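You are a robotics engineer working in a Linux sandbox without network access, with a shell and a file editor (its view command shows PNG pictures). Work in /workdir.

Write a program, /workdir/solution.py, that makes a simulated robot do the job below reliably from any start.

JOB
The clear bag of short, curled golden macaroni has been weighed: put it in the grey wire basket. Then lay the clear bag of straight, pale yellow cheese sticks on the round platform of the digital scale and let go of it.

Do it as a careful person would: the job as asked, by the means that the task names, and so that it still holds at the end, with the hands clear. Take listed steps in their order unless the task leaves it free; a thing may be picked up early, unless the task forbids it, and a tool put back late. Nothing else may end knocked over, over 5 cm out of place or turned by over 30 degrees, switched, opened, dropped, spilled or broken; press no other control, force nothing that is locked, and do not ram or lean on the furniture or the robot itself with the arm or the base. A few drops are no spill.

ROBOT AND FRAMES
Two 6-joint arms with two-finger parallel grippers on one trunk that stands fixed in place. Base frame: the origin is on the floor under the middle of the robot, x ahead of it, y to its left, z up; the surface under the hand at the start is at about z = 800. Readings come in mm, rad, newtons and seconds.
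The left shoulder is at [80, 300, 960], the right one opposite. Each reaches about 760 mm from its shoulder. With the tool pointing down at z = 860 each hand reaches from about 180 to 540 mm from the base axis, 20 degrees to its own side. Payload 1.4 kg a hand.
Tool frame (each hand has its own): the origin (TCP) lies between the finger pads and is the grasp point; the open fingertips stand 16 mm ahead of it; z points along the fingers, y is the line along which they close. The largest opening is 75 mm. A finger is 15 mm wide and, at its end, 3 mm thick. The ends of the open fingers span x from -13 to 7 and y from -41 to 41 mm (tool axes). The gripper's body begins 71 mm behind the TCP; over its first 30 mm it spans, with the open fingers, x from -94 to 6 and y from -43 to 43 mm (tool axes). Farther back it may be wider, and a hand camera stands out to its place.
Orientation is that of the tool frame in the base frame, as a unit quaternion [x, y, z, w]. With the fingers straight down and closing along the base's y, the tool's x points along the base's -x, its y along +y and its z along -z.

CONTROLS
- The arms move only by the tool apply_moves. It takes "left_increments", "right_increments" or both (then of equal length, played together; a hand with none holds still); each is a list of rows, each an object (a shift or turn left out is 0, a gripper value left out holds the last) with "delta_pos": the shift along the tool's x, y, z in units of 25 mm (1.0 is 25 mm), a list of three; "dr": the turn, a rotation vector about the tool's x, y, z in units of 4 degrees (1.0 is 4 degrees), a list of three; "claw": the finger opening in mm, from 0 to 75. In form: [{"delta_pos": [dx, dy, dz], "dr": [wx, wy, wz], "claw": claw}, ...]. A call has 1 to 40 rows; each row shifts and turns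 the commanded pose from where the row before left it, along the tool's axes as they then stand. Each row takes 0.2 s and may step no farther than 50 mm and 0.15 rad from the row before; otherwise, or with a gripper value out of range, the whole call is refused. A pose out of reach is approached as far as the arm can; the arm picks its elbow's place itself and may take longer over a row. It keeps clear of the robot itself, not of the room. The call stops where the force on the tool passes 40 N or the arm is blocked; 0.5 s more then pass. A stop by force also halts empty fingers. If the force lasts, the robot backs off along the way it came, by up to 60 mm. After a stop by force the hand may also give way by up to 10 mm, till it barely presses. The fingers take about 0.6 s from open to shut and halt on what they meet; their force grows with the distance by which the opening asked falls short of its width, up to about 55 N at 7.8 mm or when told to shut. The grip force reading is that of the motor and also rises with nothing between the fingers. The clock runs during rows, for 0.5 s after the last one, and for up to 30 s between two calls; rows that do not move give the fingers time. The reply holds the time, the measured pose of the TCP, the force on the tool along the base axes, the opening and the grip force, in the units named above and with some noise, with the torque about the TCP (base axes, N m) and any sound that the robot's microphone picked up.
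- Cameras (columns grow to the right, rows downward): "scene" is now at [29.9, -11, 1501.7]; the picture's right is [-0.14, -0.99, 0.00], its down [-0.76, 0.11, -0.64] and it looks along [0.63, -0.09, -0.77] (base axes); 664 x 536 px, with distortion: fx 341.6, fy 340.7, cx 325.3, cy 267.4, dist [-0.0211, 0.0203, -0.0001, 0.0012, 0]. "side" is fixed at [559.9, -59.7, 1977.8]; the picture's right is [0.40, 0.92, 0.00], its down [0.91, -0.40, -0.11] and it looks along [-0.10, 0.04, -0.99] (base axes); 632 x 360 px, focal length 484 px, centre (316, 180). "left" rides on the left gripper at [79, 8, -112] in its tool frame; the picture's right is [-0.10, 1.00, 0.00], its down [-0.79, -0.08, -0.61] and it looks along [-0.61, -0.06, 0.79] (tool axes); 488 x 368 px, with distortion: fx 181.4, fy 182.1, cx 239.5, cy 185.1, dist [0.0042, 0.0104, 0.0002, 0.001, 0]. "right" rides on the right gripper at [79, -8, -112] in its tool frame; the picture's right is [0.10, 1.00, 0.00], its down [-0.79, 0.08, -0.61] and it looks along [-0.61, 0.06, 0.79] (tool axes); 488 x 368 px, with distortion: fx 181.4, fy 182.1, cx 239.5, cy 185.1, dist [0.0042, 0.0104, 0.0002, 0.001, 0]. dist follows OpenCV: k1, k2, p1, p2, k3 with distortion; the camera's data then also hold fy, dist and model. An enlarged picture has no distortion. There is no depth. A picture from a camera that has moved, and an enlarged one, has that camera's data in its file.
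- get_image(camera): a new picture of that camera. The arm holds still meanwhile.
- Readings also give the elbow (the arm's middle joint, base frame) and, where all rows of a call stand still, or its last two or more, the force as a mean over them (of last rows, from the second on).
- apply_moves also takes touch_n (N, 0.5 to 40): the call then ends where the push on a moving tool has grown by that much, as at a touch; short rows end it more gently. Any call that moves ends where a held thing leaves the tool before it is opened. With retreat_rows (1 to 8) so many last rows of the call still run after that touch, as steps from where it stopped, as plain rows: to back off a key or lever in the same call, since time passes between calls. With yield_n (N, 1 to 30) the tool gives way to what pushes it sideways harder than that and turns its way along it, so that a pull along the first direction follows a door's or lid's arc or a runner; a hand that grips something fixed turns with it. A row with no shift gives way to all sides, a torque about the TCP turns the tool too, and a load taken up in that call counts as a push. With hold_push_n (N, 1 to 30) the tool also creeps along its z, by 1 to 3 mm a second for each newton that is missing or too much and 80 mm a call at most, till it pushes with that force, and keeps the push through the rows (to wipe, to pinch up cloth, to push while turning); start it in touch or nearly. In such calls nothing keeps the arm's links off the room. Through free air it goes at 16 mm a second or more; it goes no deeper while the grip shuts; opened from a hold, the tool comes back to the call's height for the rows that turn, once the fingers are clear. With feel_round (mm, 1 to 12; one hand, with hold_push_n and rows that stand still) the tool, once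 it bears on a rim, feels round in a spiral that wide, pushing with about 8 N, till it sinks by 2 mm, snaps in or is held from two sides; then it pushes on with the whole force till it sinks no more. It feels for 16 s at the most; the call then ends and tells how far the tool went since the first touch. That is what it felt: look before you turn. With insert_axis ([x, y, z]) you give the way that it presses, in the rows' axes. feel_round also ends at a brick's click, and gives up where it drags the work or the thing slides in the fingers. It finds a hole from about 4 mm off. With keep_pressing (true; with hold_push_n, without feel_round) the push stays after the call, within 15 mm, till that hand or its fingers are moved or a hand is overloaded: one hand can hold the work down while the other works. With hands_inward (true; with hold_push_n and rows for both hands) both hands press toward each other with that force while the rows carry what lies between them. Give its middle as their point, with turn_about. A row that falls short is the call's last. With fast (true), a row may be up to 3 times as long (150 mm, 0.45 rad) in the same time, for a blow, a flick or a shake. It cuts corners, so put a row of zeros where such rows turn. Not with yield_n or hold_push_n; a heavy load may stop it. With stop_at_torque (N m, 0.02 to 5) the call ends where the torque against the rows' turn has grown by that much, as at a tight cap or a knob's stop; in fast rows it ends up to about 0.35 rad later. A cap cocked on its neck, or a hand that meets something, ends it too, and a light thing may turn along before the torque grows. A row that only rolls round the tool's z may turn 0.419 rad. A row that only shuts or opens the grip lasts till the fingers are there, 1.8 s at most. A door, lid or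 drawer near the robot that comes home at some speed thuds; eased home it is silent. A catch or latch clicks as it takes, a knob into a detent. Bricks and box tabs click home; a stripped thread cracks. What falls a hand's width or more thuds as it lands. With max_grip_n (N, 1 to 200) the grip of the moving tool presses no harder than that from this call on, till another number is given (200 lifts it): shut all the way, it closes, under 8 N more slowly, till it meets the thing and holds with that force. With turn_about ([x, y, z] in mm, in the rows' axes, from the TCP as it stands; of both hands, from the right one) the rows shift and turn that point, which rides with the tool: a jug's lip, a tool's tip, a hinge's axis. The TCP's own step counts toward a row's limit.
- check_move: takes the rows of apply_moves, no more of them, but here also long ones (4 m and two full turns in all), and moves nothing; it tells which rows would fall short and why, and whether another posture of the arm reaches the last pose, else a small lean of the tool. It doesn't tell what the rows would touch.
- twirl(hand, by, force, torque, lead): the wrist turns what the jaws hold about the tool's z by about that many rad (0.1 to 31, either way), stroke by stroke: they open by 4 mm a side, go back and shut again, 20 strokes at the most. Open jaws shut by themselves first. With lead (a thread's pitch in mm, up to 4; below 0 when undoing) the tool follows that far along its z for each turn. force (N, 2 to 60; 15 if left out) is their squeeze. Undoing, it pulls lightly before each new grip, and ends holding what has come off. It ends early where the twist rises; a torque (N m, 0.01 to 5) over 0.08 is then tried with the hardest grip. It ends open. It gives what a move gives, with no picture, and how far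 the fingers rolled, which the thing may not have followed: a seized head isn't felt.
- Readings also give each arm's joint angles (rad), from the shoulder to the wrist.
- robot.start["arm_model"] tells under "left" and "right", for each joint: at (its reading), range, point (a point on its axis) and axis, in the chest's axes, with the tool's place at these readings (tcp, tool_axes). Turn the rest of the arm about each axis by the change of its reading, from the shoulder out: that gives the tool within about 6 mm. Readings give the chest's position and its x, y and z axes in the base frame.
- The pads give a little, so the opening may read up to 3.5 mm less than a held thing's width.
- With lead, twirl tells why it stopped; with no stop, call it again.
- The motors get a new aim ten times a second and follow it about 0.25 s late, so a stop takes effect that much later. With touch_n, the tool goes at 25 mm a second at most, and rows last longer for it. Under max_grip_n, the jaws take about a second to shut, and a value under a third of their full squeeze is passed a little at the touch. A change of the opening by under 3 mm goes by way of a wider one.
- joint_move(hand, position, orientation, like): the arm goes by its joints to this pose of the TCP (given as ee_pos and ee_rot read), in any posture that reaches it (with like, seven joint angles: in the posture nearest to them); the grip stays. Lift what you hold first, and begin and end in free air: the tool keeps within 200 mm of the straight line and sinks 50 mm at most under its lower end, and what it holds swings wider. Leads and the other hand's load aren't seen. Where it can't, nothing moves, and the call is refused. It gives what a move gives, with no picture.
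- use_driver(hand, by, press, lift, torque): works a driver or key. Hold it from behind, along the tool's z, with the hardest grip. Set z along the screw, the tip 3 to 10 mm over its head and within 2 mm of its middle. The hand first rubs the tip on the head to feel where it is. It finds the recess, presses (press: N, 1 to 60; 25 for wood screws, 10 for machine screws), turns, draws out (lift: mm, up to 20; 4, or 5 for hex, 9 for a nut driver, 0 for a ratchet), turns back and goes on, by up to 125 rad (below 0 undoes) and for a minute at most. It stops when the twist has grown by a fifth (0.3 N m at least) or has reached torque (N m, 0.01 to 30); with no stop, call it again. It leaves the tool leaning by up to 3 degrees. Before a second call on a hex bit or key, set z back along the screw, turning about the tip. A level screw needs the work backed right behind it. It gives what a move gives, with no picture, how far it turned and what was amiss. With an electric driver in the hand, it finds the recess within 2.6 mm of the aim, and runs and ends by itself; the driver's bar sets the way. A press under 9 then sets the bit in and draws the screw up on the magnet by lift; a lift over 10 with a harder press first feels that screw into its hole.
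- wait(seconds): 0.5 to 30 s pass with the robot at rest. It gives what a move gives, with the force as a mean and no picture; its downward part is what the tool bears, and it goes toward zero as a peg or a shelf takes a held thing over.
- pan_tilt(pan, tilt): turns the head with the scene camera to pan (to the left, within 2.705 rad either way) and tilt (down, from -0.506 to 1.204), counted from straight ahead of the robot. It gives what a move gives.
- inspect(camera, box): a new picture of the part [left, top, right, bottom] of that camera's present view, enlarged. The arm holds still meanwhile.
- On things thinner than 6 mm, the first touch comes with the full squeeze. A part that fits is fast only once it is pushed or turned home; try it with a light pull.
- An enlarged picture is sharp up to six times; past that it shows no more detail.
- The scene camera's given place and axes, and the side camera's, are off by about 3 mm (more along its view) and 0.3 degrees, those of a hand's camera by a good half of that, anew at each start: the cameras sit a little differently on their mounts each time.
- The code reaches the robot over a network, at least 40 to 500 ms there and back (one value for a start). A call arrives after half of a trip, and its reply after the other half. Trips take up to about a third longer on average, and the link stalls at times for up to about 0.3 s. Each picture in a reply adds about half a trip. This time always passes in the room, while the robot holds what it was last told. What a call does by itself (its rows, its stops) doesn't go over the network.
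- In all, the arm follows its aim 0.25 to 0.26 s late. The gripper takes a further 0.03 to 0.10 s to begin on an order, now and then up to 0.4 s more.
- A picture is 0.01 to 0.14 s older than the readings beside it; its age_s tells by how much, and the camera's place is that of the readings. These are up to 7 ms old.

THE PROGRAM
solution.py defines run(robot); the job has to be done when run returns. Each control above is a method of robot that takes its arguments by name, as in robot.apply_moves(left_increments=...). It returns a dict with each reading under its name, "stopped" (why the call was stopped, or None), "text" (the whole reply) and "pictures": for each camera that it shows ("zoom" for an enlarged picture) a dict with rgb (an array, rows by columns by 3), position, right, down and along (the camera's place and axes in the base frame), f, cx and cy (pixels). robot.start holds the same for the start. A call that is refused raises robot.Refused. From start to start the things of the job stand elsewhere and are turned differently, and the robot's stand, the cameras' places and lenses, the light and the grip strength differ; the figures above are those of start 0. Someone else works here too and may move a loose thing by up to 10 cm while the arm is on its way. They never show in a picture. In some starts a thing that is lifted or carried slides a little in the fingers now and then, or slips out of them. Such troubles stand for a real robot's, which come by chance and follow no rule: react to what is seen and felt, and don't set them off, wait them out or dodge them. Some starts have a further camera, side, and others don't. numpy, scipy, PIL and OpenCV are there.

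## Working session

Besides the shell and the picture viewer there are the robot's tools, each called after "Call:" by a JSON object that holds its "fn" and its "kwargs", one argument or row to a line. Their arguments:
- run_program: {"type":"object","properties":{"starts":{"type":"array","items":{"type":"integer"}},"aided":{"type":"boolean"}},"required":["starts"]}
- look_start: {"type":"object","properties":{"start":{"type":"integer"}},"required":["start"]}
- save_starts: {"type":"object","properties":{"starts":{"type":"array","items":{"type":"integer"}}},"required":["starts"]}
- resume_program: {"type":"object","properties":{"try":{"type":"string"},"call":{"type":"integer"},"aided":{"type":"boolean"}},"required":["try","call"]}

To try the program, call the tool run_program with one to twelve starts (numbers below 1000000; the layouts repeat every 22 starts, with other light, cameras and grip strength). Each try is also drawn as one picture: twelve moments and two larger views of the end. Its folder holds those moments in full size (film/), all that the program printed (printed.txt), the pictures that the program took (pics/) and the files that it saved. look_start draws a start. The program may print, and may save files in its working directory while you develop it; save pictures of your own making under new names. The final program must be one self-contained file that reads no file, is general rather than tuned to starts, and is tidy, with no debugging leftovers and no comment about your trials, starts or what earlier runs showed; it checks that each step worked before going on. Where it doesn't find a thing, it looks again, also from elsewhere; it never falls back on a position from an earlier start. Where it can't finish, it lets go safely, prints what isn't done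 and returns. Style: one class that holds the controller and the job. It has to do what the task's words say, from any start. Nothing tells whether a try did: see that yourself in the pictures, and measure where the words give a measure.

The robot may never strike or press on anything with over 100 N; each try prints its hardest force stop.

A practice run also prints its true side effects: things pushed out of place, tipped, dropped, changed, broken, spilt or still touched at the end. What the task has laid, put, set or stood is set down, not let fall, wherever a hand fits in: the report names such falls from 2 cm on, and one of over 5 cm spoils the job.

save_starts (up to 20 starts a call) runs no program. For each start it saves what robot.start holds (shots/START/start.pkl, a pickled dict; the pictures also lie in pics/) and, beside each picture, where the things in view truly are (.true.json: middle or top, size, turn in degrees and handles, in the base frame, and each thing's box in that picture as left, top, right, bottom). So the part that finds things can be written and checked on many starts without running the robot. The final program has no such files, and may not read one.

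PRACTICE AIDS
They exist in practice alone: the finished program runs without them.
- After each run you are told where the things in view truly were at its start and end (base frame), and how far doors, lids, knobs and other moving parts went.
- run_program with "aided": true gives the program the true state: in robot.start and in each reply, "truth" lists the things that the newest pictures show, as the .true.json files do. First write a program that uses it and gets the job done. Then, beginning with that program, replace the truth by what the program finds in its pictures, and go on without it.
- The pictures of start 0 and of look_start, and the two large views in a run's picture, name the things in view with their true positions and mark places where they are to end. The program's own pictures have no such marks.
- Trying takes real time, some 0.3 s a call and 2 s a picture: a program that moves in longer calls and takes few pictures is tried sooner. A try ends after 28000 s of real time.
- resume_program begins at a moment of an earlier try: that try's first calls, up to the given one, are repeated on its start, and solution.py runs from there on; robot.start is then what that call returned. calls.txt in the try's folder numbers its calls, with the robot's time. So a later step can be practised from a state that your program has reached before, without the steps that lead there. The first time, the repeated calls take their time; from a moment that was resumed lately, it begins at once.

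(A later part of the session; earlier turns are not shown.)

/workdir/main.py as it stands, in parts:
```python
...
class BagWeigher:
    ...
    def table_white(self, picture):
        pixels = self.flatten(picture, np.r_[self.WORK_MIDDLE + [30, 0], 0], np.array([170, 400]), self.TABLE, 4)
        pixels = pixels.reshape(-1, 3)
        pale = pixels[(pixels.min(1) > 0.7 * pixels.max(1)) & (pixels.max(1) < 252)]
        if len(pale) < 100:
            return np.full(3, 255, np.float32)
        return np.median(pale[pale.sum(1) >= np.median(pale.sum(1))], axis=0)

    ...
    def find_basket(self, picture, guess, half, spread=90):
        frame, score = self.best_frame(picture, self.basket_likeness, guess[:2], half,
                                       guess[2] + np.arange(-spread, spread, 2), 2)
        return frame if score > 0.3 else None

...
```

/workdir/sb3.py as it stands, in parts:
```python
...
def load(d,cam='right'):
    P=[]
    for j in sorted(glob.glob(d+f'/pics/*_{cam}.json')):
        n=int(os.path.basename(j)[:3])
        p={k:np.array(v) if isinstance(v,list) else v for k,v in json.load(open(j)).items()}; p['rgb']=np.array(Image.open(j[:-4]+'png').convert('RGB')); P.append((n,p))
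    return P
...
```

View /tmp/a.png

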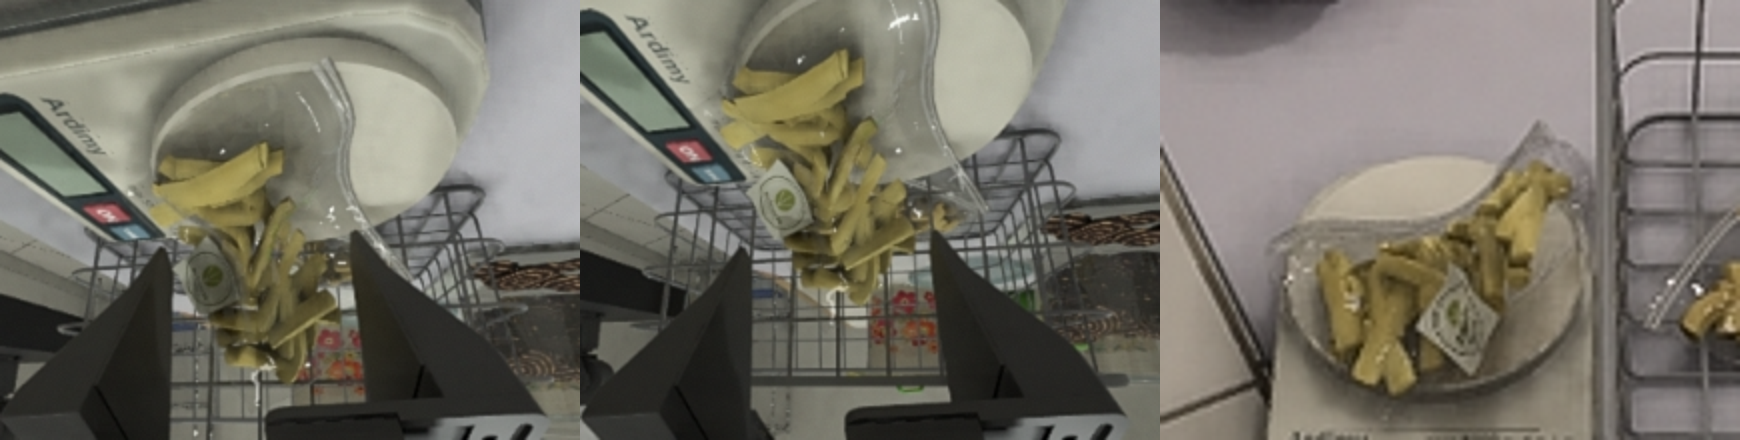

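```bash
cd /workdir && cp main.py solution.py
```

```text
(no output)
```

Call:
{"fn": "run_program", "kwargs": {
  "starts": [122,123,124,125,126,127,128,129,130,131,136,135],
  "aided": false
}}

```text
start 122: the program ran to its end; ended at 185 s after 125 calls; force stops 0; side effects: none; picture: runs/033_start122/film.png
truly, at the start (base frame, mm): macaroni snack bag middle [615.0, 9.0, 851.0], turned -90.0 degrees; delivery basket middle [560.0, -230.0, 875.0], turned 0.0 degrees; cheese stick bag middle [729.0, 280.0, 813.0], turned -93.0 degrees; round scale platform middle [600.0, 0.0, 831.0], turned -90.0 degrees; tare key middle [500.0, -42.0, 826.0], slid to -0.0 (shut 0.0, open 2.0); power key middle [500.0, -19.0, 826.0], slid to -0.0 (shut 0.0, open 2.0); digital scale middle [570.0, 0.0, 814.0], turned -90.0 degrees; see-through lid middle [713.0, -441.0, 806.0], turned -42.0 degrees; round flowered jar middle [619.0, -618.0, 886.0], turned 110.0 degrees
truly, at the end (base frame, mm): macaroni snack bag middle [517.0, -172.0, 820.0]; delivery basket middle [526.0, -173.0, 875.0], turned 0.0 degrees; cheese stick bag middle [617.0, 12.0, 850.0]; round scale platform middle [602.0, 0.0, 831.0], turned -90.0 degrees; bucket lid middle [622.0, -622.0, 981.0], turned -90.0 degrees; round flowered jar middle [619.0, -618.0, 886.0], turned 110.0 degrees
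truly, parts that move: tare key slides from 0 (shut) to 2 (open) mm: -0 at the start, -0 to -0 on the way, -0 at the end; power key slides from 0 (shut) to 2 (open) mm: -0 at the start, -0 to -0 on the way, -0 at the end; tape roll turns from 0 (shut) to 360 (open) degrees: 0 at the start, 0 to 0 on the way, 0 at the end; second bag cabinet drawer slides from 0 (shut) to 455 (open) mm: 0 at the start, 0 to 0 on the way, 0 at the end
Done: the macaroni bag is in the basket and the cheese stick bag lies on the scale.

start 123: the program ran to its end; ended at 111 s after 79 calls; force stops 0; side effects: none; picture: runs/033_start123/film.png
truly, at the start (base frame, mm): macaroni snack bag middle [515.0, 9.0, 851.0], turned -90.0 degrees; delivery basket middle [460.0, -230.0, 875.0], turned 0.0 degrees; cheese stick bag middle [479.0, 164.0, 813.0], turned -119.0 degrees; round scale platform middle [500.0, 0.0, 831.0], turned -90.0 degrees; tare key middle [400.0, -42.0, 826.0], slid to -0.0 (shut 0.0, open 2.0); power key middle [400.0, -19.0, 826.0], slid to -0.0 (shut 0.0, open 2.0); digital scale middle [470.0, 0.0, 814.0], turned -90.0 degrees; spiral cracker middle [661.0, -215.0, 816.0], turned -80.0 degrees; spiral cracker middle [683.0, -212.0, 823.0], turned 29.0 degrees; see-through lid middle [613.0, -441.0, 806.0], turned -42.0 degrees; spiral cracker middle [708.0, -261.0, 816.0], turned -5.0 degrees; spiral cracker middle [712.0, -235.0, 821.0], turned -20.0 degrees; spiral cracker middle [712.0, -211.0, 816.0], turned 10.0 degrees; spiral cracker middle [736.0, -229.0, 827.0], turned 5.0 degrees; zip bag bundle middle [747.0, -259.0, 806.0], turned -91.0 degrees; spiral cracker middle [755.0, -226.0, 821.0], turned -70.0 degrees
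truly, at the end (base frame, mm): macaroni snack bag middle [455.0, -210.0, 819.0]; delivery basket middle [460.0, -230.0, 875.0], turned 0.0 degrees; cheese stick bag middle [516.0, 11.0, 847.0]; round scale platform middle [500.0, 1.0, 831.0], turned -89.0 degrees; bucket lid middle [522.0, -622.0, 981.0], turned -90.0 degrees; round flowered jar middle [519.0, -618.0, 886.0], turned 110.0 degrees; see-through lid middle [613.0, -441.0, 806.0], turned -42.0 degrees; tare key middle [400.0, -42.0, 826.0], slid to -0.0 (shut 0.0, open 2.0); spiral cracker middle [721.0, -397.0, 878.0], turned -118.0 degrees
truly, parts that move: tare key slides from 0 (shut) to 2 (open) mm: -0 at the start, -0 to -0 on the way, -0 at the end; power key slides from 0 (shut) to 2 (open) mm: -0 at the start, -0 to -0 on the way, -0 at the end; tape roll turns from 0 (shut) to 360 (open) degrees: 0 at the start, 0 to 0 on the way, 0 at the end; second bag cabinet drawer slides from 0 (shut) to 455 (open) mm: 0 at the start, 0 to 0 on the way, 0 at the end
Done: the macaroni bag is in the basket and the cheese stick bag lies on the scale.

start 124: the program ran to its end; ended at 159 s after 108 calls; force stops 0; side effects: none; picture: runs/033_start124/film.png
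truly, at the start (base frame, mm): macaroni snack bag middle [565.0, 9.0, 851.0], turned -90.0 degrees; delivery basket middle [510.0, -230.0, 875.0], turned 0.0 degrees; cheese stick bag middle [523.0, 260.0, 813.0], turned 90.0 degrees; round scale platform middle [550.0, 0.0, 831.0], turned -90.0 degrees; tare key middle [450.0, -42.0, 826.0], slid to -0.0 (shut 0.0, open 2.0); power key middle [450.0, -19.0, 826.0], slid to -0.0 (shut 0.0, open 2.0); digital scale middle [520.0, 0.0, 814.0], turned -90.0 degrees; spiral cracker middle [711.0, -215.0, 816.0], turned -80.0 degrees; spiral cracker middle [733.0, -212.0, 823.0], turned 29.0 degrees; see-through lid middle [663.0, -441.0, 806.0], turned -42.0 degrees; spiral cracker middle [758.0, -261.0, 816.0], turned -5.0 degrees; spiral cracker middle [762.0, -235.0, 821.0], turned -20.0 degrees; spiral cracker middle [762.0, -211.0, 816.0], turned 10.0 degrees; cracker crumb middle [745.0, -376.0, 803.0], turned -90.0 degrees; spiral cracker middle [786.0, -229.0, 827.0], turned 5.0 degrees; zip bag bundle middle [797.0, -259.0, 806.0], turned -91.0 degrees
truly, at the end (base frame, mm): macaroni snack bag middle [503.0, -238.0, 817.0]; delivery basket middle [510.0, -230.0, 875.0], turned 0.0 degrees; cheese stick bag middle [553.0, 0.0, 849.0]; round scale platform middle [551.0, 1.0, 831.0], turned -91.0 degrees; bucket lid middle [572.0, -622.0, 981.0], turned -90.0 degrees; round flowered jar middle [569.0, -618.0, 886.0], turned 110.0 degrees; see-through lid middle [663.0, -441.0, 806.0], turned -42.0 degrees
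truly, parts that move: tare key slides from 0 (shut) to 2 (open) mm: -0 at the start, -0 to -0 on the way, -0 at the end; power key slides from 0 (shut) to 2 (open) mm: -0 at the start, -0 to -0 on the way, -0 at the end; tape roll turns from 0 (shut) to 360 (open) degrees: 0 at the start, 0 to 0 on the way, 0 at the end; second bag cabinet drawer slides from 0 (shut) to 455 (open) mm: 0 at the start, 0 to 0 on the way, 0 at the end
Done: the macaroni bag is in the basket and the cheese stick bag lies on the scale.

start 125: the program ran to its end; ended at 140 s after 81 calls; force stops 0; side effects: none; picture: runs/033_start125/film.png
truly, at the start (base frame, mm): macaroni snack bag middle [565.0, 9.0, 851.0], turned -90.0 degrees; delivery basket middle [510.0, -230.0, 875.0], turned 0.0 degrees; cheese stick bag middle [616.0, 194.0, 813.0], turned 96.0 degrees; round scale platform middle [550.0, 0.0, 831.0], turned -90.0 degrees; tare key middle [450.0, -42.0, 826.0], slid to -0.0 (shut 0.0, open 2.0); power key middle [450.0, -19.0, 826.0], slid to -0.0 (shut 0.0, open 2.0); digital scale middle [520.0, 0.0, 814.0], turned -90.0 degrees; spiral cracker middle [711.0, -215.0, 816.0], turned -80.0 degrees; spiral cracker middle [733.0, -212.0, 823.0], turned 29.0 degrees; see-through lid middle [663.0, -441.0, 806.0], turned -42.0 degrees; spiral cracker middle [758.0, -261.0, 816.0], turned -5.0 degrees; spiral cracker middle [762.0, -235.0, 821.0], turned -20.0 degrees; spiral cracker middle [762.0, -211.0, 816.0], turned 10.0 degrees; cracker crumb middle [745.0, -376.0, 803.0], turned -90.0 degrees; spiral cracker middle [786.0, -229.0, 827.0], turned 5.0 degrees; zip bag bundle middle [797.0, -259.0, 806.0], turned -91.0 degrees
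truly, at the end (base frame, mm): macaroni snack bag middle [501.0, -244.0, 818.0]; delivery basket middle [510.0, -230.0, 875.0], turned 0.0 degrees; cheese stick bag middle [549.0, 5.0, 847.0]; round scale platform middle [549.0, 0.0, 831.0], turned -90.0 degrees; bucket lid middle [572.0, -622.0, 981.0], turned -90.0 degrees; round flowered jar middle [569.0, -618.0, 886.0], turned 110.0 degrees; see-through lid middle [663.0, -441.0, 806.0], turned -42.0 degrees
truly, parts that move: tare key slides from 0 (shut) to 2 (open) mm: -0 at the start, -0 to -0 on the way, -0 at the end; power key slides from 0 (shut) to 2 (open) mm: -0 at the start, -0 to -0 on the way, -0 at the end
Done: the macaroni bag is in the basket and the cheese stick bag lies on the scale.

start 126: the program ran to its end; ended at 144 s after 84 calls; force stops 0; side effects: none; picture: runs/033_start126/film.png
truly, at the start (base frame, mm): macaroni snack bag middle [615.0, 9.0, 851.0], turned -90.0 degrees; delivery basket middle [560.0, -230.0, 875.0], turned 0.0 degrees; cheese stick bag middle [498.0, 231.0, 813.0], turned 83.0 degrees; round scale platform middle [600.0, 0.0, 831.0], turned -90.0 degrees; tare key middle [500.0, -42.0, 826.0], slid to -0.0 (shut 0.0, open 2.0); power key middle [500.0, -19.0, 826.0], slid to -0.0 (shut 0.0, open 2.0); digital scale middle [570.0, 0.0, 814.0], turned -90.0 degrees; see-through lid middle [713.0, -441.0, 806.0], turned -42.0 degrees; round flowered jar middle [619.0, -618.0, 886.0], turned 110.0 degrees
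truly, at the end (base frame, mm): macaroni snack bag middle [548.0, -173.0, 818.0]; delivery basket middle [540.0, -174.0, 875.0], turned 0.0 degrees; cheese stick bag middle [596.0, 0.0, 848.0]; round scale platform middle [600.0, 1.0, 831.0], turned -91.0 degrees; bucket lid middle [622.0, -622.0, 981.0], turned -90.0 degrees; round flowered jar middle [619.0, -618.0, 886.0], turned 110.0 degrees
truly, parts that move: tare key slides from 0 (shut) to 2 (open) mm: -0 at the start, -0 to -0 on the way, -0 at the end; power key slides from 0 (shut) to 2 (open) mm: -0 at the start, -0 to -0 on the way, -0 at the end; tape roll turns from 0 (shut) to 360 (open) degrees: 0 at the start, 0 to 0 on the way, 0 at the end; second bag cabinet drawer slides from 0 (shut) to 455 (open) mm: 0 at the start, 0 to 0 on the way, 0 at the end
Done: the macaroni bag is in the basket and the cheese stick bag lies on the scale.

start 127: the program ran to its end; ended at 150 s after 85 calls; force stops 0; side effects: none; picture: runs/033_start127/film.png
truly, at the start (base frame, mm): macaroni snack bag middle [565.0, 9.0, 851.0], turned -90.0 degrees; delivery basket middle [510.0, -230.0, 875.0], turned 0.0 degrees; cheese stick bag middle [604.0, 267.0, 813.0], turned 147.0 degrees; round scale platform middle [550.0, 0.0, 831.0], turned -90.0 degrees; tare key middle [450.0, -42.0, 826.0], slid to -0.0 (shut 0.0, open 2.0); power key middle [450.0, -19.0, 826.0], slid to -0.0 (shut 0.0, open 2.0); digital scale middle [520.0, 0.0, 814.0], turned -90.0 degrees; spiral cracker middle [711.0, -215.0, 816.0], turned -80.0 degrees; spiral cracker middle [733.0, -212.0, 823.0], turned 29.0 degrees; see-through lid middle [663.0, -441.0, 806.0], turned -42.0 degrees; spiral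 cracker middle [758.0, -261.0, 816.0], turned -5.0 degrees; spiral cracker middle [762.0, -235.0, 821.0], turned -20.0 degrees; spiral cracker middle [762.0, -211.0, 816.0], turned 10.0 degrees; spiral cracker middle [786.0, -229.0, 827.0], turned 5.0 degrees; zip bag bundle middle [797.0, -259.0, 806.0], turned -91.0 degrees; spiral cracker middle [771.0, -397.0, 878.0], turned -118.0 degrees
truly, at the end (base frame, mm): macaroni snack bag middle [524.0, -184.0, 820.0]; delivery basket middle [522.0, -202.0, 875.0], turned 0.0 degrees; cheese stick bag middle [552.0, 8.0, 848.0]; round scale platform middle [551.0, 1.0, 831.0], turned -88.0 degrees; bucket lid middle [572.0, -622.0, 981.0], turned -90.0 degrees; round flowered jar middle [569.0, -618.0, 886.0], turned 110.0 degrees; see-through lid middle [663.0, -441.0, 806.0], turned -42.0 degrees
truly, parts that move: tare key slides from 0 (shut) to 2 (open) mm: -0 at the start, -0 to -0 on the way, -0 at the end; power key slides from 0 (shut) to 2 (open) mm: -0 at the start, -0 to -0 on the way, -0 at the end; tape roll turns from 0 (shut) to 360 (open) degrees: 0 at the start, 0 to 0 on the way, 0 at the end; second bag cabinet drawer slides from 0 (shut) to 455 (open) mm: 0 at the start, 0 to 0 on the way, 0 at the end
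Done: the macaroni bag is in the basket and the cheese stick bag lies on the scale.

start 128: the program ran to its end; ended at 220 s after 147 calls; force stops 0; side effects: none; picture: runs/033_start128/film.png
truly, at the start (base frame, mm): macaroni snack bag middle [565.0, 9.0, 851.0], turned -90.0 degrees; delivery basket middle [461.0, -189.0, 875.0], turned -178.0 degrees; cheese stick bag middle [599.0, 168.0, 813.0], turned -87.0 degrees; round scale platform middle [550.0, 0.0, 831.0], turned -90.0 degrees; tare key middle [450.0, -42.0, 826.0], slid to -0.0 (shut 0.0, open 2.0); power key middle [450.0, -19.0, 826.0], slid to -0.0 (shut 0.0, open 2.0); digital scale middle [520.0, 0.0, 814.0], turned -90.0 degrees; spiral cracker middle [711.0, -215.0, 816.0], turned -80.0 degrees; spiral cracker middle [733.0, -212.0, 823.0], turned 29.0 degrees; see-through lid middle [663.0, -441.0, 806.0], turned -42.0 degrees; spiral cracker middle [758.0, -261.0, 816.0], turned -5.0 degrees; spiral cracker middle [762.0, -235.0, 821.0], turned -20.0 degrees; spiral cracker middle [762.0, -211.0, 816.0], turned 10.0 degrees; spiral cracker middle [786.0, -229.0, 827.0], turned 5.0 degrees; zip bag bundle middle [797.0, -259.0, 806.0], turned -91.0 degrees; spiral cracker middle [771.0, -397.0, 878.0], turned -118.0 degrees
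truly, at the end (base frame, mm): macaroni snack bag middle [454.0, -180.0, 819.0]; delivery basket middle [461.0, -189.0, 875.0], turned -178.0 degrees; cheese stick bag middle [565.0, 6.0, 846.0]; round scale platform middle [552.0, 0.0, 831.0], turned -93.0 degrees; bucket lid middle [572.0, -622.0, 981.0], turned -90.0 degrees; round flowered jar middle [569.0, -618.0, 886.0], turned 110.0 degrees; see-through lid middle [663.0, -441.0, 806.0], turned -42.0 degrees
truly, parts that move: tare key slides from 0 (shut) to 2 (open) mm: -0 at the start, -0 to -0 on the way, -0 at the end; power key slides from 0 (shut) to 2 (open) mm: -0 at the start, -0 to -0 on the way, -0 at the end; tape roll turns from 0 (shut) to 360 (open) degrees: 0 at the start, 0 to 0 on the way, 0 at the end; second bag cabinet drawer slides from 0 (shut) to 455 (open) mm: 0 at the start, 0 to 0 on the way, 0 at the end
Done: the macaroni bag is in the basket and the cheese stick bag lies on the scale.

start 129: the program ran to its end; ended at 126 s after 82 calls; force stops 0; side effects: none; picture: runs/033_start129/film.png
truly, at the start (base frame, mm): macaroni snack bag middle [565.0, 9.0, 851.0], turned -90.0 degrees; delivery basket middle [510.0, -230.0, 875.0], turned 0.0 degrees; cheese stick bag middle [660.0, 322.0, 813.0], turned -3.0 degrees; round scale platform middle [550.0, 0.0, 831.0], turned -90.0 degrees; tare key middle [450.0, -42.0, 826.0], slid to -0.0 (shut 0.0, open 2.0); power key middle [450.0, -19.0, 826.0], slid to -0.0 (shut 0.0, open 2.0); digital scale middle [520.0, 0.0, 814.0], turned -90.0 degrees; spiral cracker middle [711.0, -215.0, 816.0], turned -80.0 degrees; spiral cracker middle [733.0, -212.0, 823.0], turned 29.0 degrees;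 see-through lid middle [663.0, -441.0, 806.0], turned -42.0 degrees; spiral cracker middle [758.0, -261.0, 816.0], turned -5.0 degrees; spiral cracker middle [762.0, -235.0, 821.0], turned -20.0 degrees; spiral cracker middle [762.0, -211.0, 816.0], turned 10.0 degrees; spiral cracker middle [786.0, -229.0, 827.0], turned 5.0 degrees; zip bag bundle middle [797.0, -259.0, 806.0], turned -91.0 degrees; spiral cracker middle [771.0, -397.0, 878.0], turned -118.0 degrees
truly, at the end (base frame, mm): macaroni snack bag middle [499.0, -250.0, 819.0]; delivery basket middle [510.0, -230.0, 875.0], turned 0.0 degrees; cheese stick bag middle [567.0, 17.0, 845.0]; round scale platform middle [550.0, 1.0, 831.0], turned -92.0 degrees; bucket lid middle [572.0, -622.0, 981.0], turned -90.0 degrees; round flowered jar middle [569.0, -618.0, 886.0], turned 110.0 degrees; see-through lid middle [663.0, -441.0, 806.0], turned -42.0 degrees
truly, parts that move: tare key slides from 0 (shut) to 2 (open) mm: -0 at the start, -0 to -0 on the way, -0 at the end; power key slides from 0 (shut) to 2 (open) mm: -0 at the start, -0 to -0 on the way, -0 at the end; tape roll turns from 0 (shut) to 360 (open) degrees: 0 at the start, 0 to 0 on the way, 0 at the end; second bag cabinet drawer slides from 0 (shut) to 455 (open) mm: 0 at the start, 0 to 0 on the way, 0 at the end
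Done: the macaroni bag is in the basket and the cheese stick bag lies on the scale.

start 130: the program ran to its end; ended at 203 s after 151 calls; force stops 0; side effects: none; picture: runs/033_start130/film.png
truly, at the start (base frame, mm): macaroni snack bag middle [515.0, 59.0, 851.0], turned -90.0 degrees; delivery basket middle [460.0, -180.0, 875.0], turned 0.0 degrees; cheese stick bag middle [499.0, 268.0, 813.0], turned 103.0 degrees; round scale platform middle [500.0, 50.0, 831.0], turned -90.0 degrees; round flowered jar middle [519.0, -568.0, 886.0], turned 110.0 degrees; bucket lid middle [522.0, -572.0, 981.0], turned -90.0 degrees; see-through lid middle [613.0, -391.0, 806.0], turned -42.0 degrees; digital scale middle [470.0, 50.0, 814.0], turned -90.0 degrees; power key middle [400.0, 31.0, 826.0], slid to -0.0 (shut 0.0, open 2.0); tare key middle [400.0, 8.0, 826.0], slid to -0.0 (shut 0.0, open 2.0); spiral cracker middle [721.0, -347.0, 878.0], turned -118.0 degrees; spiral cracker middle [728.0, -375.0, 870.0], turned -113.0 degrees; spiral cracker middle [734.0, -362.0, 899.0], turned -104.0 degrees; spiral cracker middle [739.0, -399.0, 893.0], turned 24.0 degrees; spiral cracker middle [737.0, -373.0, 844.0], turned 129.0 degrees; snack label middle [715.0, 147.0, 809.0], turned -80.0 degrees
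truly, at the end (base frame, mm): macaroni snack bag middle [472.0, -166.0, 819.0]; delivery basket middle [460.0, -180.0, 875.0], turned 0.0 degrees; cheese stick bag middle [504.0, 48.0, 846.0]; round scale platform middle [501.0, 52.0, 831.0], turned -88.0 degrees; bucket lid middle [523.0, -573.0, 981.0], turned -90.0 degrees; round flowered jar middle [519.0, -568.0, 886.0], turned 110.0 degrees; see-through lid middle [613.0, -391.0, 806.0], turned -42.0 degrees
truly, parts that move: power key slides from 0 (shut) to 2 (open) mm: -0 at the start, -0 to -0 on the way, -0 at the end; tare key slides from 0 (shut) to 2 (open) mm: -0 at the start, -0 to -0 on the way, -0 at the end; tape roll turns from 0 (shut) to 360 (open) degrees: 0 at the start, 0 to 0 on the way, 0 at the end; second bag cabinet drawer slides from 0 (shut) to 455 (open) mm: 0 at the start, 0 to 0 on the way, 0 at the end
Done: the macaroni bag is in the basket and the cheese stick bag lies on the scale.

start 131: the program ran to its end; ended at 233 s after 148 calls; force stops 0; side effects: none; picture: runs/033_start131/film.png
truly, at the start (base frame, mm): macaroni snack bag middle [515.0, -41.0, 851.0], turned -90.0 degrees; delivery basket middle [460.0, -280.0, 875.0], turned 0.0 degrees; cheese stick bag middle [499.0, 179.0, 813.0], turned 118.0 degrees; round scale platform middle [500.0, -50.0, 831.0], turned -90.0 degrees; tare key middle [400.0, -92.0, 826.0], slid to -0.0 (shut 0.0, open 2.0); power key middle [400.0, -69.0, 826.0], slid to -0.0 (shut 0.0, open 2.0); digital scale middle [470.0, -50.0, 814.0], turned -90.0 degrees; spiral cracker middle [661.0, -265.0, 816.0], turned -80.0 degrees; spiral cracker middle [683.0, -262.0, 823.0], turned 29.0 degrees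; see-through lid middle [613.0, -491.0, 806.0], turned -42.0 degrees; spiral cracker middle [708.0, -311.0, 816.0], turned -5.0 degrees; spiral cracker middle [712.0, -285.0, 821.0], turned -20.0 degrees; spiral cracker middle [712.0, -261.0, 816.0], turned 10.0 degrees; spiral cracker middle [736.0, -279.0, 827.0], turned 5.0 degrees; spiral cracker middle [721.0, -447.0, 878.0], turned -118.0 degrees; zip bag bundle middle [747.0, -309.0, 806.0], turned -91.0 degrees
truly, at the end (base frame, mm): macaroni snack bag middle [462.0, -280.0, 817.0]; delivery basket middle [460.0, -280.0, 875.0], turned 0.0 degrees; cheese stick bag middle [506.0, -61.0, 848.0]; round scale platform middle [501.0, -50.0, 831.0], turned -88.0 degrees; bucket lid middle [522.0, -672.0, 981.0], turned -90.0 degrees; round flowered jar middle [519.0, -668.0, 886.0], turned 110.0 degrees; see-through lid middle [613.0, -491.0, 806.0], turned -42.0 degrees; tare key middle [400.0, -92.0, 826.0], slid to -0.0 (shut 0.0, open 2.0); power key middle [400.0, -69.0, 826.0], slid to -0.0 (shut 0.0, open 2.0)
truly, parts that move: tare key slides from 0 (shut) to 2 (open) mm: -0 at the start, -0 to -0 on the way, -0 at the end; power key slides from 0 (shut) to 2 (open) mm: -0 at the start, -0 to -0 on the way, -0 at the end; tape roll turns from 0 (shut) to 360 (open) degrees: 0 at the start, 0 to 0 on the way, 0 at the end; second bag cabinet drawer slides from 0 (shut) to 455 (open) mm: 0 at the start, 0 to 0 on the way, 0 at the end
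Done: the macaroni bag is in the basket and the cheese stick bag lies on the scale.

start 136: the program ran to its end; ended at 176 s after 112 calls; force stops 0; side effects: none; picture: runs/033_start136/film.png
truly, at the start (base frame, mm): macaroni snack bag middle [515.0, 9.0, 851.0], turned -90.0 degrees; delivery basket middle [460.0, -230.0, 875.0], turned 0.0 degrees; cheese stick bag middle [503.0, 233.0, 813.0], turned 52.0 degrees; round scale platform middle [500.0, 0.0, 831.0], turned -90.0 degrees; tare key middle [400.0, -42.0, 826.0], slid to -0.0 (shut 0.0, open 2.0); power key middle [400.0, -19.0, 826.0], slid to -0.0 (shut 0.0, open 2.0); digital scale middle [470.0, 0.0, 814.0], turned -90.0 degrees; spiral cracker middle [661.0, -215.0, 816.0], turned -80.0 degrees; spiral cracker middle [683.0, -212.0, 823.0], turned 29.0 degrees; see-through lid middle [613.0, -441.0, 806.0], turned -42.0 degrees; spiral cracker middle [708.0, -261.0, 816.0], turned -5.0 degrees; spiral cracker middle [712.0, -235.0, 821.0], turned -20.0 degrees; spiral cracker middle [712.0, -211.0, 816.0], turned 10.0 degrees; spiral cracker middle [736.0, -229.0, 827.0], turned 5.0 degrees; zip bag bundle middle [747.0, -259.0, 806.0], turned -91.0 degrees; spiral cracker middle [755.0, -226.0, 821.0], turned -70.0 degrees
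truly, at the end (base frame, mm): macaroni snack bag middle [444.0, -206.0, 818.0]; delivery basket middle [460.0, -230.0, 875.0], turned 0.0 degrees; cheese stick bag middle [506.0, 15.0, 845.0]; round scale platform middle [501.0, 2.0, 831.0], turned -91.0 degrees; bucket lid middle [522.0, -622.0, 981.0], turned -90.0 degrees; round flowered jar middle [519.0, -618.0, 886.0], turned 110.0 degrees; see-through lid middle [613.0, -441.0, 806.0], turned -42.0 degrees
truly, parts that move: tare key slides from 0 (shut) to 2 (open) mm: -0 at the start, -0 to -0 on the way, -0 at the end; power key slides from 0 (shut) to 2 (open) mm: -0 at the start, -0 to -0 on the way, -0 at the end; tape roll turns from 0 (shut) to 360 (open) degrees: 0 at the start, 0 to 0 on the way, 0 at the end; second bag cabinet drawer slides from 0 (shut) to 455 (open) mm: 0 at the start, 0 to 0 on the way, 0 at the end
Done: the macaroni bag is in the basket and the cheese stick bag lies on the scale.

start 135: the program ran to its end; ended at 217 s after 143 calls; force stops 0; side effects: none; picture: runs/033_start135/film.png
truly, at the start (base frame, mm): macaroni snack bag middle [565.0, 59.0, 851.0], turned -90.0 degrees; delivery basket middle [510.0, -180.0, 875.0], turned 0.0 degrees; cheese stick bag middle [502.0, 362.0, 813.0], turned 42.0 degrees; round scale platform middle [550.0, 50.0, 831.0], turned -90.0 degrees; round flowered jar middle [569.0, -568.0, 886.0], turned 110.0 degrees; bucket lid middle [572.0, -572.0, 981.0], turned -90.0 degrees; power key middle [450.0, 31.0, 826.0], slid to -0.0 (shut 0.0, open 2.0); digital scale middle [520.0, 50.0, 814.0], turned -90.0 degrees; see-through lid middle [663.0, -391.0, 806.0], turned -42.0 degrees; tare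 key middle [450.0, 8.0, 826.0], slid to -0.0 (shut 0.0, open 2.0); spiral cracker middle [771.0, -347.0, 878.0], turned -118.0 degrees; spiral cracker middle [778.0, -375.0, 870.0], turned -113.0 degrees; spiral cracker middle [784.0, -362.0, 899.0], turned -104.0 degrees; spiral cracker middle [787.0, -373.0, 844.0], turned 129.0 degrees; spiral cracker middle [789.0, -399.0, 893.0], turned 24.0 degrees; label bowl middle [772.0, 143.0, 822.0], turned -90.0 degrees
truly, at the end (base frame, mm): macaroni snack bag middle [505.0, -200.0, 820.0]; delivery basket middle [510.0, -180.0, 875.0], turned 0.0 degrees; cheese stick bag middle [548.0, 58.0, 845.0]; round scale platform middle [552.0, 51.0, 831.0], turned -91.0 degrees; bucket lid middle [572.0, -572.0, 981.0], turned -90.0 degrees; round flowered jar middle [569.0, -568.0, 886.0], turned 110.0 degrees; see-through lid middle [663.0, -391.0, 806.0], turned -42.0 degrees
truly, parts that move: power key slides from 0 (shut) to 2 (open) mm: -0 at the start, -0 to -0 on the way, -0 at the end; tare key slides from 0 (shut) to 2 (open) mm: -0 at the start, -0 to -0 on the way, -0 at the end; tape roll turns from 0 (shut) to 360 (open) degrees: 0 at the start, 0 to 0 on the way, 0 at the end; second bag cabinet drawer slides from 0 (shut) to 455 (open) mm: 0 at the start, 0 to 0 on the way, 0 at the end
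The macaroni bag slipped from the fingers; looking for it again.
Done: the macaroni bag is in the basket and the cheese stick bag lies on the scale.
```

View /workdir/runs/033_start135/film.png

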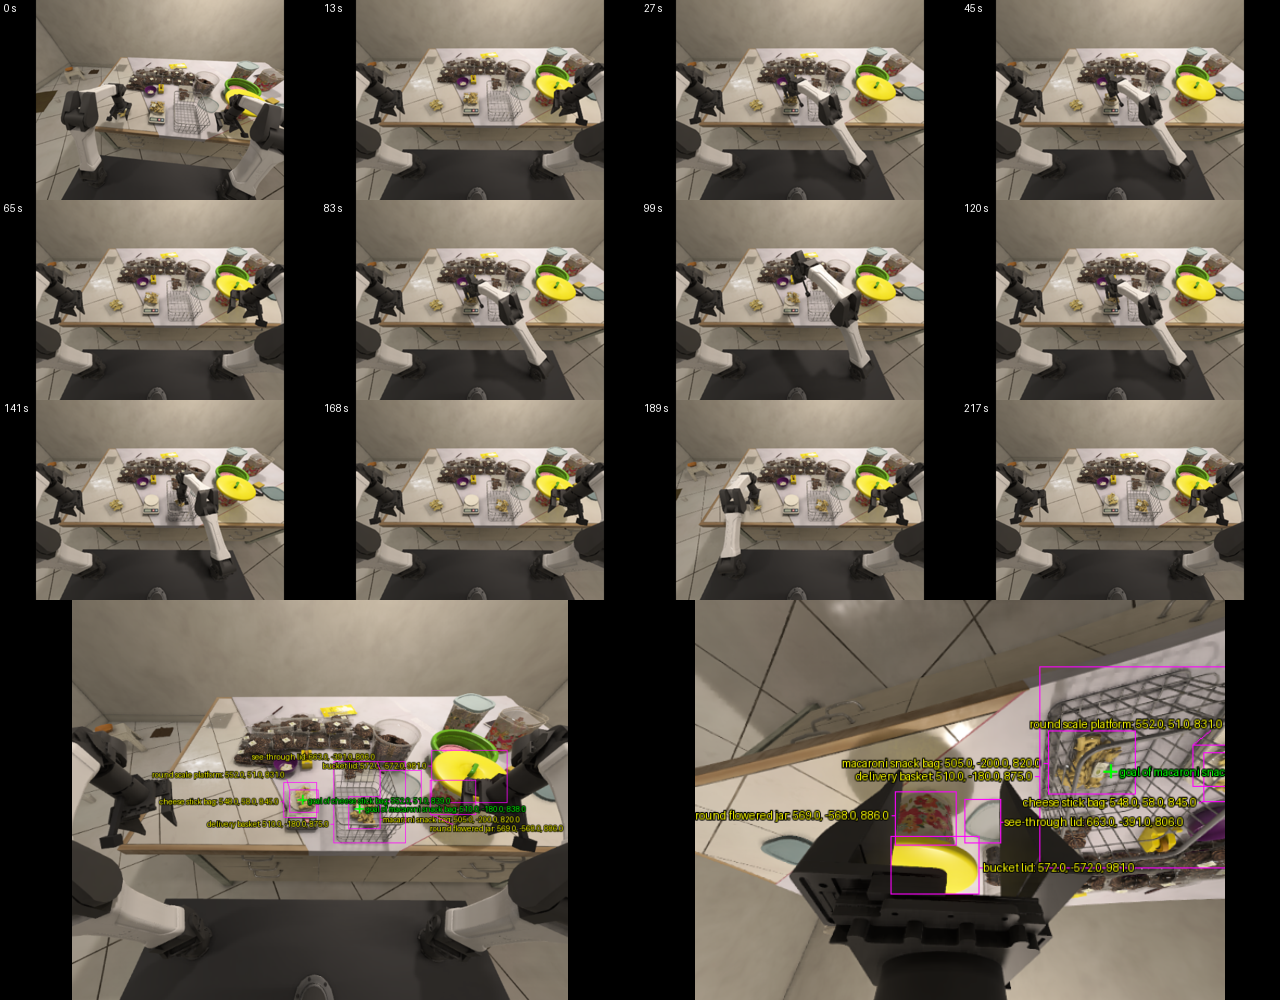

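View /workdir/runs/033_start127/film.png

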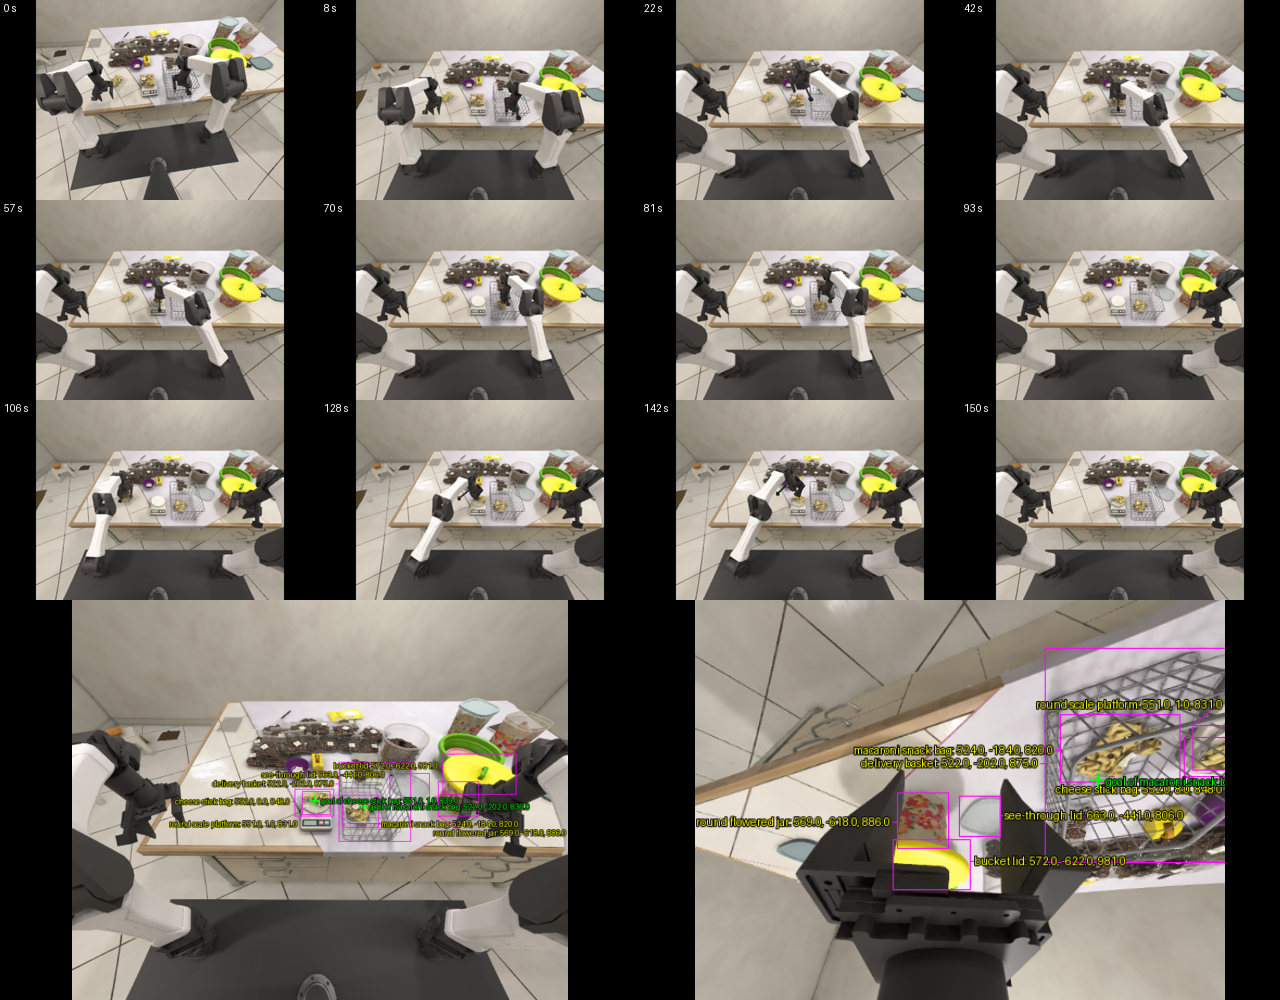

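View /workdir/runs/033_start130/film.png

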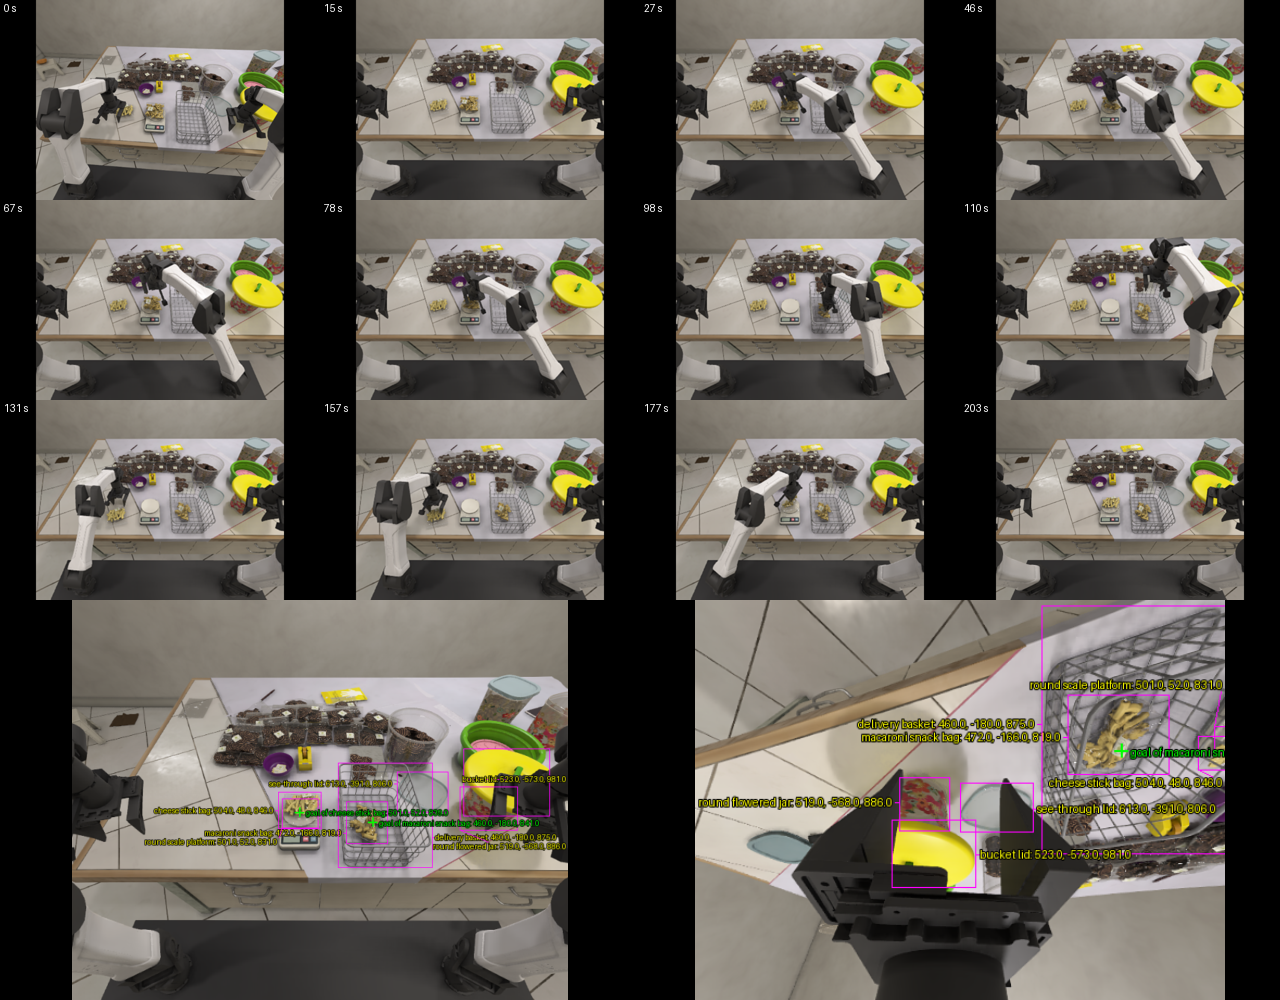

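```bash
cd /workdir && cat > when.py <<'EOF'
import sys,glob,json,os,numpy as np,cv2
from PIL import Image
from main import BagWeigher as B
np.set_printoptions(precision=0,suppress=True)
for d in sys.argv[1:]:
    j=B.__new__(B); print(d); w=None
    for f in sorted(glob.glob(f'runs/{d}/pics/*_zoom.png'))[:5]:
        p={k:np.array(v) if isinstance(v,list) else v for k,v in json.load(open(f[:-3]+'json')).items()}
        p['rgb']=cv2.GaussianBlur(np.array(Image.open(f).convert('RGB')).astype(np.float32),(0,0),.6)
        w=j.table_white(p) if w is None else w; p['rgb']/=w
        print('  ',os.path.basename(f),j.find_basket(p,np.array([520,-200,0.]),np.array([120,120]),10))
EOF
python when.py 033_start127 033_start122 033_start126; head -12 runs/033_start130/calls.txt; grep -n "inspect\|get_image" runs/033_start135/calls.txt | tr '\n' ';'
cat > solution.py <<'EOF'
def run(robot):
    r=robot.get_image(camera='scene')
    print(r['right_ee_pos'],[(t['name'],t['centre']) for t in r['truth'] if t['name'][:4] in('buck','maca')])
EOF
```

```text
033_start127
   009_zoom.png [ 502. -232.    0.]
   013_zoom.png None
   016_zoom.png [ 514. -204.    0.]
   020_zoom.png None
   041_zoom.png [ 514. -206.    0.]
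033_start122
   009_zoom.png [ 556. -228.    0.]
   013_zoom.png None
   015_zoom.png [ 524. -170.    0.]
   019_zoom.png None
   039_zoom.png [ 524. -170.    0.]
033_start126
   009_zoom.png [ 554. -226.    0.]
   013_zoom.png None
   016_zoom.png [ 534. -172.    0.]
   020_zoom.png None
   040_zoom.png [ 534. -174.    0.]
1 1.1 s pan_tilt
2 1.2 s get_image
3 3.2 s apply_moves
4 5.7 s apply_moves
5 8.4 s apply_moves
6 11.0 s apply_moves
7 11.1 s inspect
8 15.1 s apply_moves
9 19.0 s apply_moves
10 19.1 s inspect
11 21.0 s apply_moves
12 21.9 s apply_moves
2:2 1.3 s get_image;7:7 12.9 s inspect;10:10 21.7 s inspect;33:33 53.7 s get_image;35:35 55.3 s get_image;37:37 57.0 s get_image;39:39 58.7 s get_image;42:42 65.0 s inspect;61:61 98.7 s get_image;63:63 103.0 s inspect;66:66 111.4 s inspect;82:82 133.8 s inspect;91:91 145.7 s get_image;93:93 147.5 s get_image;98:98 154.3 s get_image;100:100 156.0 s get_image;102:102 157.7 s get_image;104:104 159.4 s get_image;107:107 165.8 s inspect;108:108 167.8 s inspect;111:111 173.9 s inspect;125:125 195.6 s inspect;134:134 206.0 s get_image;136:136 207.7 s get_image;138:138 209.4 s get_image;140:140 211.0 s get_image;143:143 216.4 s inspect;
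```

Call:
{"fn": "resume_program", "kwargs": {
  "try": "033_start130",
  "call": 6,
  "aided": true
}}

```text
start 130: the program crashed; ended at 11 s after 1 calls; force stops 0; side effects: none; picture: runs/034_start130/film.png
truly, at the start (base frame, mm): macaroni snack bag middle [515.0, 59.0, 851.0], turned -90.0 degrees; delivery basket middle [460.0, -180.0, 875.0], turned 0.0 degrees; cheese stick bag middle [499.0, 268.0, 813.0], turned 103.0 degrees; round scale platform middle [500.0, 50.0, 831.0], turned -90.0 degrees; round flowered jar middle [519.0, -568.0, 886.0], turned 110.0 degrees; bucket lid middle [522.0, -572.0, 981.0], turned -90.0 degrees; see-through lid middle [613.0, -391.0, 806.0], turned -42.0 degrees; digital scale middle [470.0, 50.0, 814.0], turned -90.0 degrees; power key middle [400.0, 31.0, 826.0], slid to -0.0 (shut 0.0, open 2.0); tare key middle [400.0, 8.0, 826.0], slid to -0.0 (shut 0.0, open 2.0); spiral cracker middle [721.0, -347.0, 878.0], turned -118.0 degrees; spiral cracker middle [728.0, -375.0, 870.0], turned -113.0 degrees; spiral cracker middle [734.0, -362.0, 899.0], turned -104.0 degrees; spiral cracker middle [739.0, -399.0, 893.0], turned 24.0 degrees; spiral cracker middle [737.0, -373.0, 844.0], turned 129.0 degrees; snack label middle [715.0, 147.0, 809.0], turned -80.0 degrees
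truly, at the end (base frame, mm): macaroni snack bag middle [515.0, 59.0, 851.0], turned -90.0 degrees; delivery basket middle [460.0, -180.0, 875.0], turned 0.0 degrees; cheese stick bag middle [499.0, 268.0, 813.0], turned 103.0 degrees; round scale platform middle [500.0, 50.0, 831.0], turned -90.0 degrees; bucket lid middle [523.0, -573.0, 981.0], turned -90.0 degrees; round flowered jar middle [519.0, -568.0, 886.0], turned 110.0 degrees; see-through lid middle [613.0, -391.0, 806.0], turned -42.0 degrees
truly, parts that move: power key slides from 0 (shut) to 2 (open) mm: -0 at the start, -0 to -0 on the way, -0 at the end; tare key slides from 0 (shut) to 2 (open) mm: -0 at the start, -0 to -0 on the way, -0 at the end
Traceback (most recent call last):
  File "solution.py", line 3, in run
    print(r['right_ee_pos'],[(t['name'],t['centre']) for t in r['truth'] if t['name'][:4] in('buck','maca')])
          ~^^^^^^^^^^^^^^^^
KeyError: 'right_ee_pos'
```

```bash
cd /workdir && ls shots | wc -l && python - <<'EOF'
import pickle,glob,json,numpy as np
np.set_printoptions(precision=0,suppress=True,linewidth=200)
rows=[]
for d in sorted(glob.glob('shots/*'),key=lambda s:int(s.split('/')[1])):
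    s=pickle.load(open(d+'/start.pkl','rb')); T={}
    for f in glob.glob(d+'/pics/*.true.json'):
        t=json.load(open(f)); t=t if isinstance(t,list) else t.get('things',t)
        for x in t: T[x['name']]=x
    lid=T.get('bucket lid')
    if int(d.split('/')[1])==20: print(lid, T.get('round flowered jar'))
    b=T['delivery basket']
    sc=np.array(T['digital scale']['centre'])
    L=sc[:2]+[52,-622]
    p=np.array(s['right_ee_pos'])
    rows.append((np.linalg.norm(p[:2]+[60,0]-L),d,p,L,np.array(b['centre'][:2]),np.array(s['left_ee_pos'])))
for r in sorted(rows,key=lambda r:r[0])[:12]: print('%.0f'%r[0],*r[1:])
P=np.array([r[2] for r in rows]); print(P.min(0),P.max(0)); P=np.array([r[5] for r in rows]); print(P.min(0),P.max(0))
EOF
cat runs/033_start130/pics/000_right.json | cut -c1-200
```

```text
22
{'name': 'bucket lid', 'centre': [522.0, -572.0, 981.0], 'size': [259.0, 259.0, 42.0], 'yaw': -90.0, 'tilt': 0, 'foot_top_z': [960.0, 1002.0], 'handles': [[522.0, -572.0, 996.0]]} {'name': 'round flowered jar', 'centre': [519.0, -568.0, 886.0], 'size': [172.0, 172.0, 172.0], 'yaw': 110.0, 'tilt': 0, 'foot_top_z': [800.0, 972.0]}
182 shots/20 [ 380. -409.  886.] [ 522. -572.] [ 460. -180.] [397. 300. 886.]
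211 shots/3 [ 379. -409.  884.] [ 572. -572.] [ 510. -180.] [399. 299. 884.]
211 shots/0 [ 378. -409.  875.] [ 572. -572.] [ 510. -180.] [396. 302. 885.]
373 shots/10 [ 307. -300.  884.] [ 622. -572.] [ 560. -180.] [395. 301. 889.]
377 shots/21 [ 397. -300.  885.] [ 522. -672.] [ 460. -280.] [398. 299. 887.]
388 shots/1 [ 398. -301.  884.] [ 572. -672.] [ 510. -280.] [394. 302. 891.]
406 shots/13 [ 387. -223.  882.] [ 522. -622.] [ 460. -230.] [397. 299. 884.]
407 shots/4 [ 388. -221.  885.] [ 522. -622.] [ 460. -230.] [398. 302. 886.]
410 shots/6 [ 308. -300.  885.] [ 622. -622.] [ 561. -230.] [398. 303. 886.]
411 shots/16 [ 307. -300.  885.] [ 622. -622.] [ 560. -230.] [398. 303. 886.]
411 shots/9 [ 307. -300.  884.] [ 622. -622.] [ 560. -230.] [397. 301. 885.]
411 shots/12 [ 307. -300.  884.] [ 622. -622.] [ 560. -230.] [398. 300. 885.]
[ 307. -409.  875.] [ 398. -219.  889.]
[393. 296. 884.] [399. 303. 891.]
{"position": [299.3, -417.2, 998.1], "right": [-0.0961, 0.9953, -0.0106], "down": [0.7789, 0.0818, 0.6217], "along": [0.6196, 0.0516, -0.7832], "f": 181.4, "cx": 239.5, "cy": 185.1, "fy": 182.1, "dist
```

```bash
cd /workdir && python - <<'EOF'
from PIL import Image
import numpy as np,glob
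d='runs/033_start130/pics/'
print(sorted(glob.glob(d+'000*png')))
a=Image.open(d+'000_scene.png').convert('RGB').crop((400,130,664,400)).resize((660,675),Image.BICUBIC)
b=Image.open(d+'000_right.png').convert('RGB').resize((895,675),Image.BICUBIC)
Image.fromarray(np.hstack([a,b])).save('/tmp/a.png')
EOF
```

```text
['runs/033_start130/pics/000_left.png', 'runs/033_start130/pics/000_right.png', 'runs/033_start130/pics/000_scene.png', 'runs/033_start130/pics/000_side.png']
```

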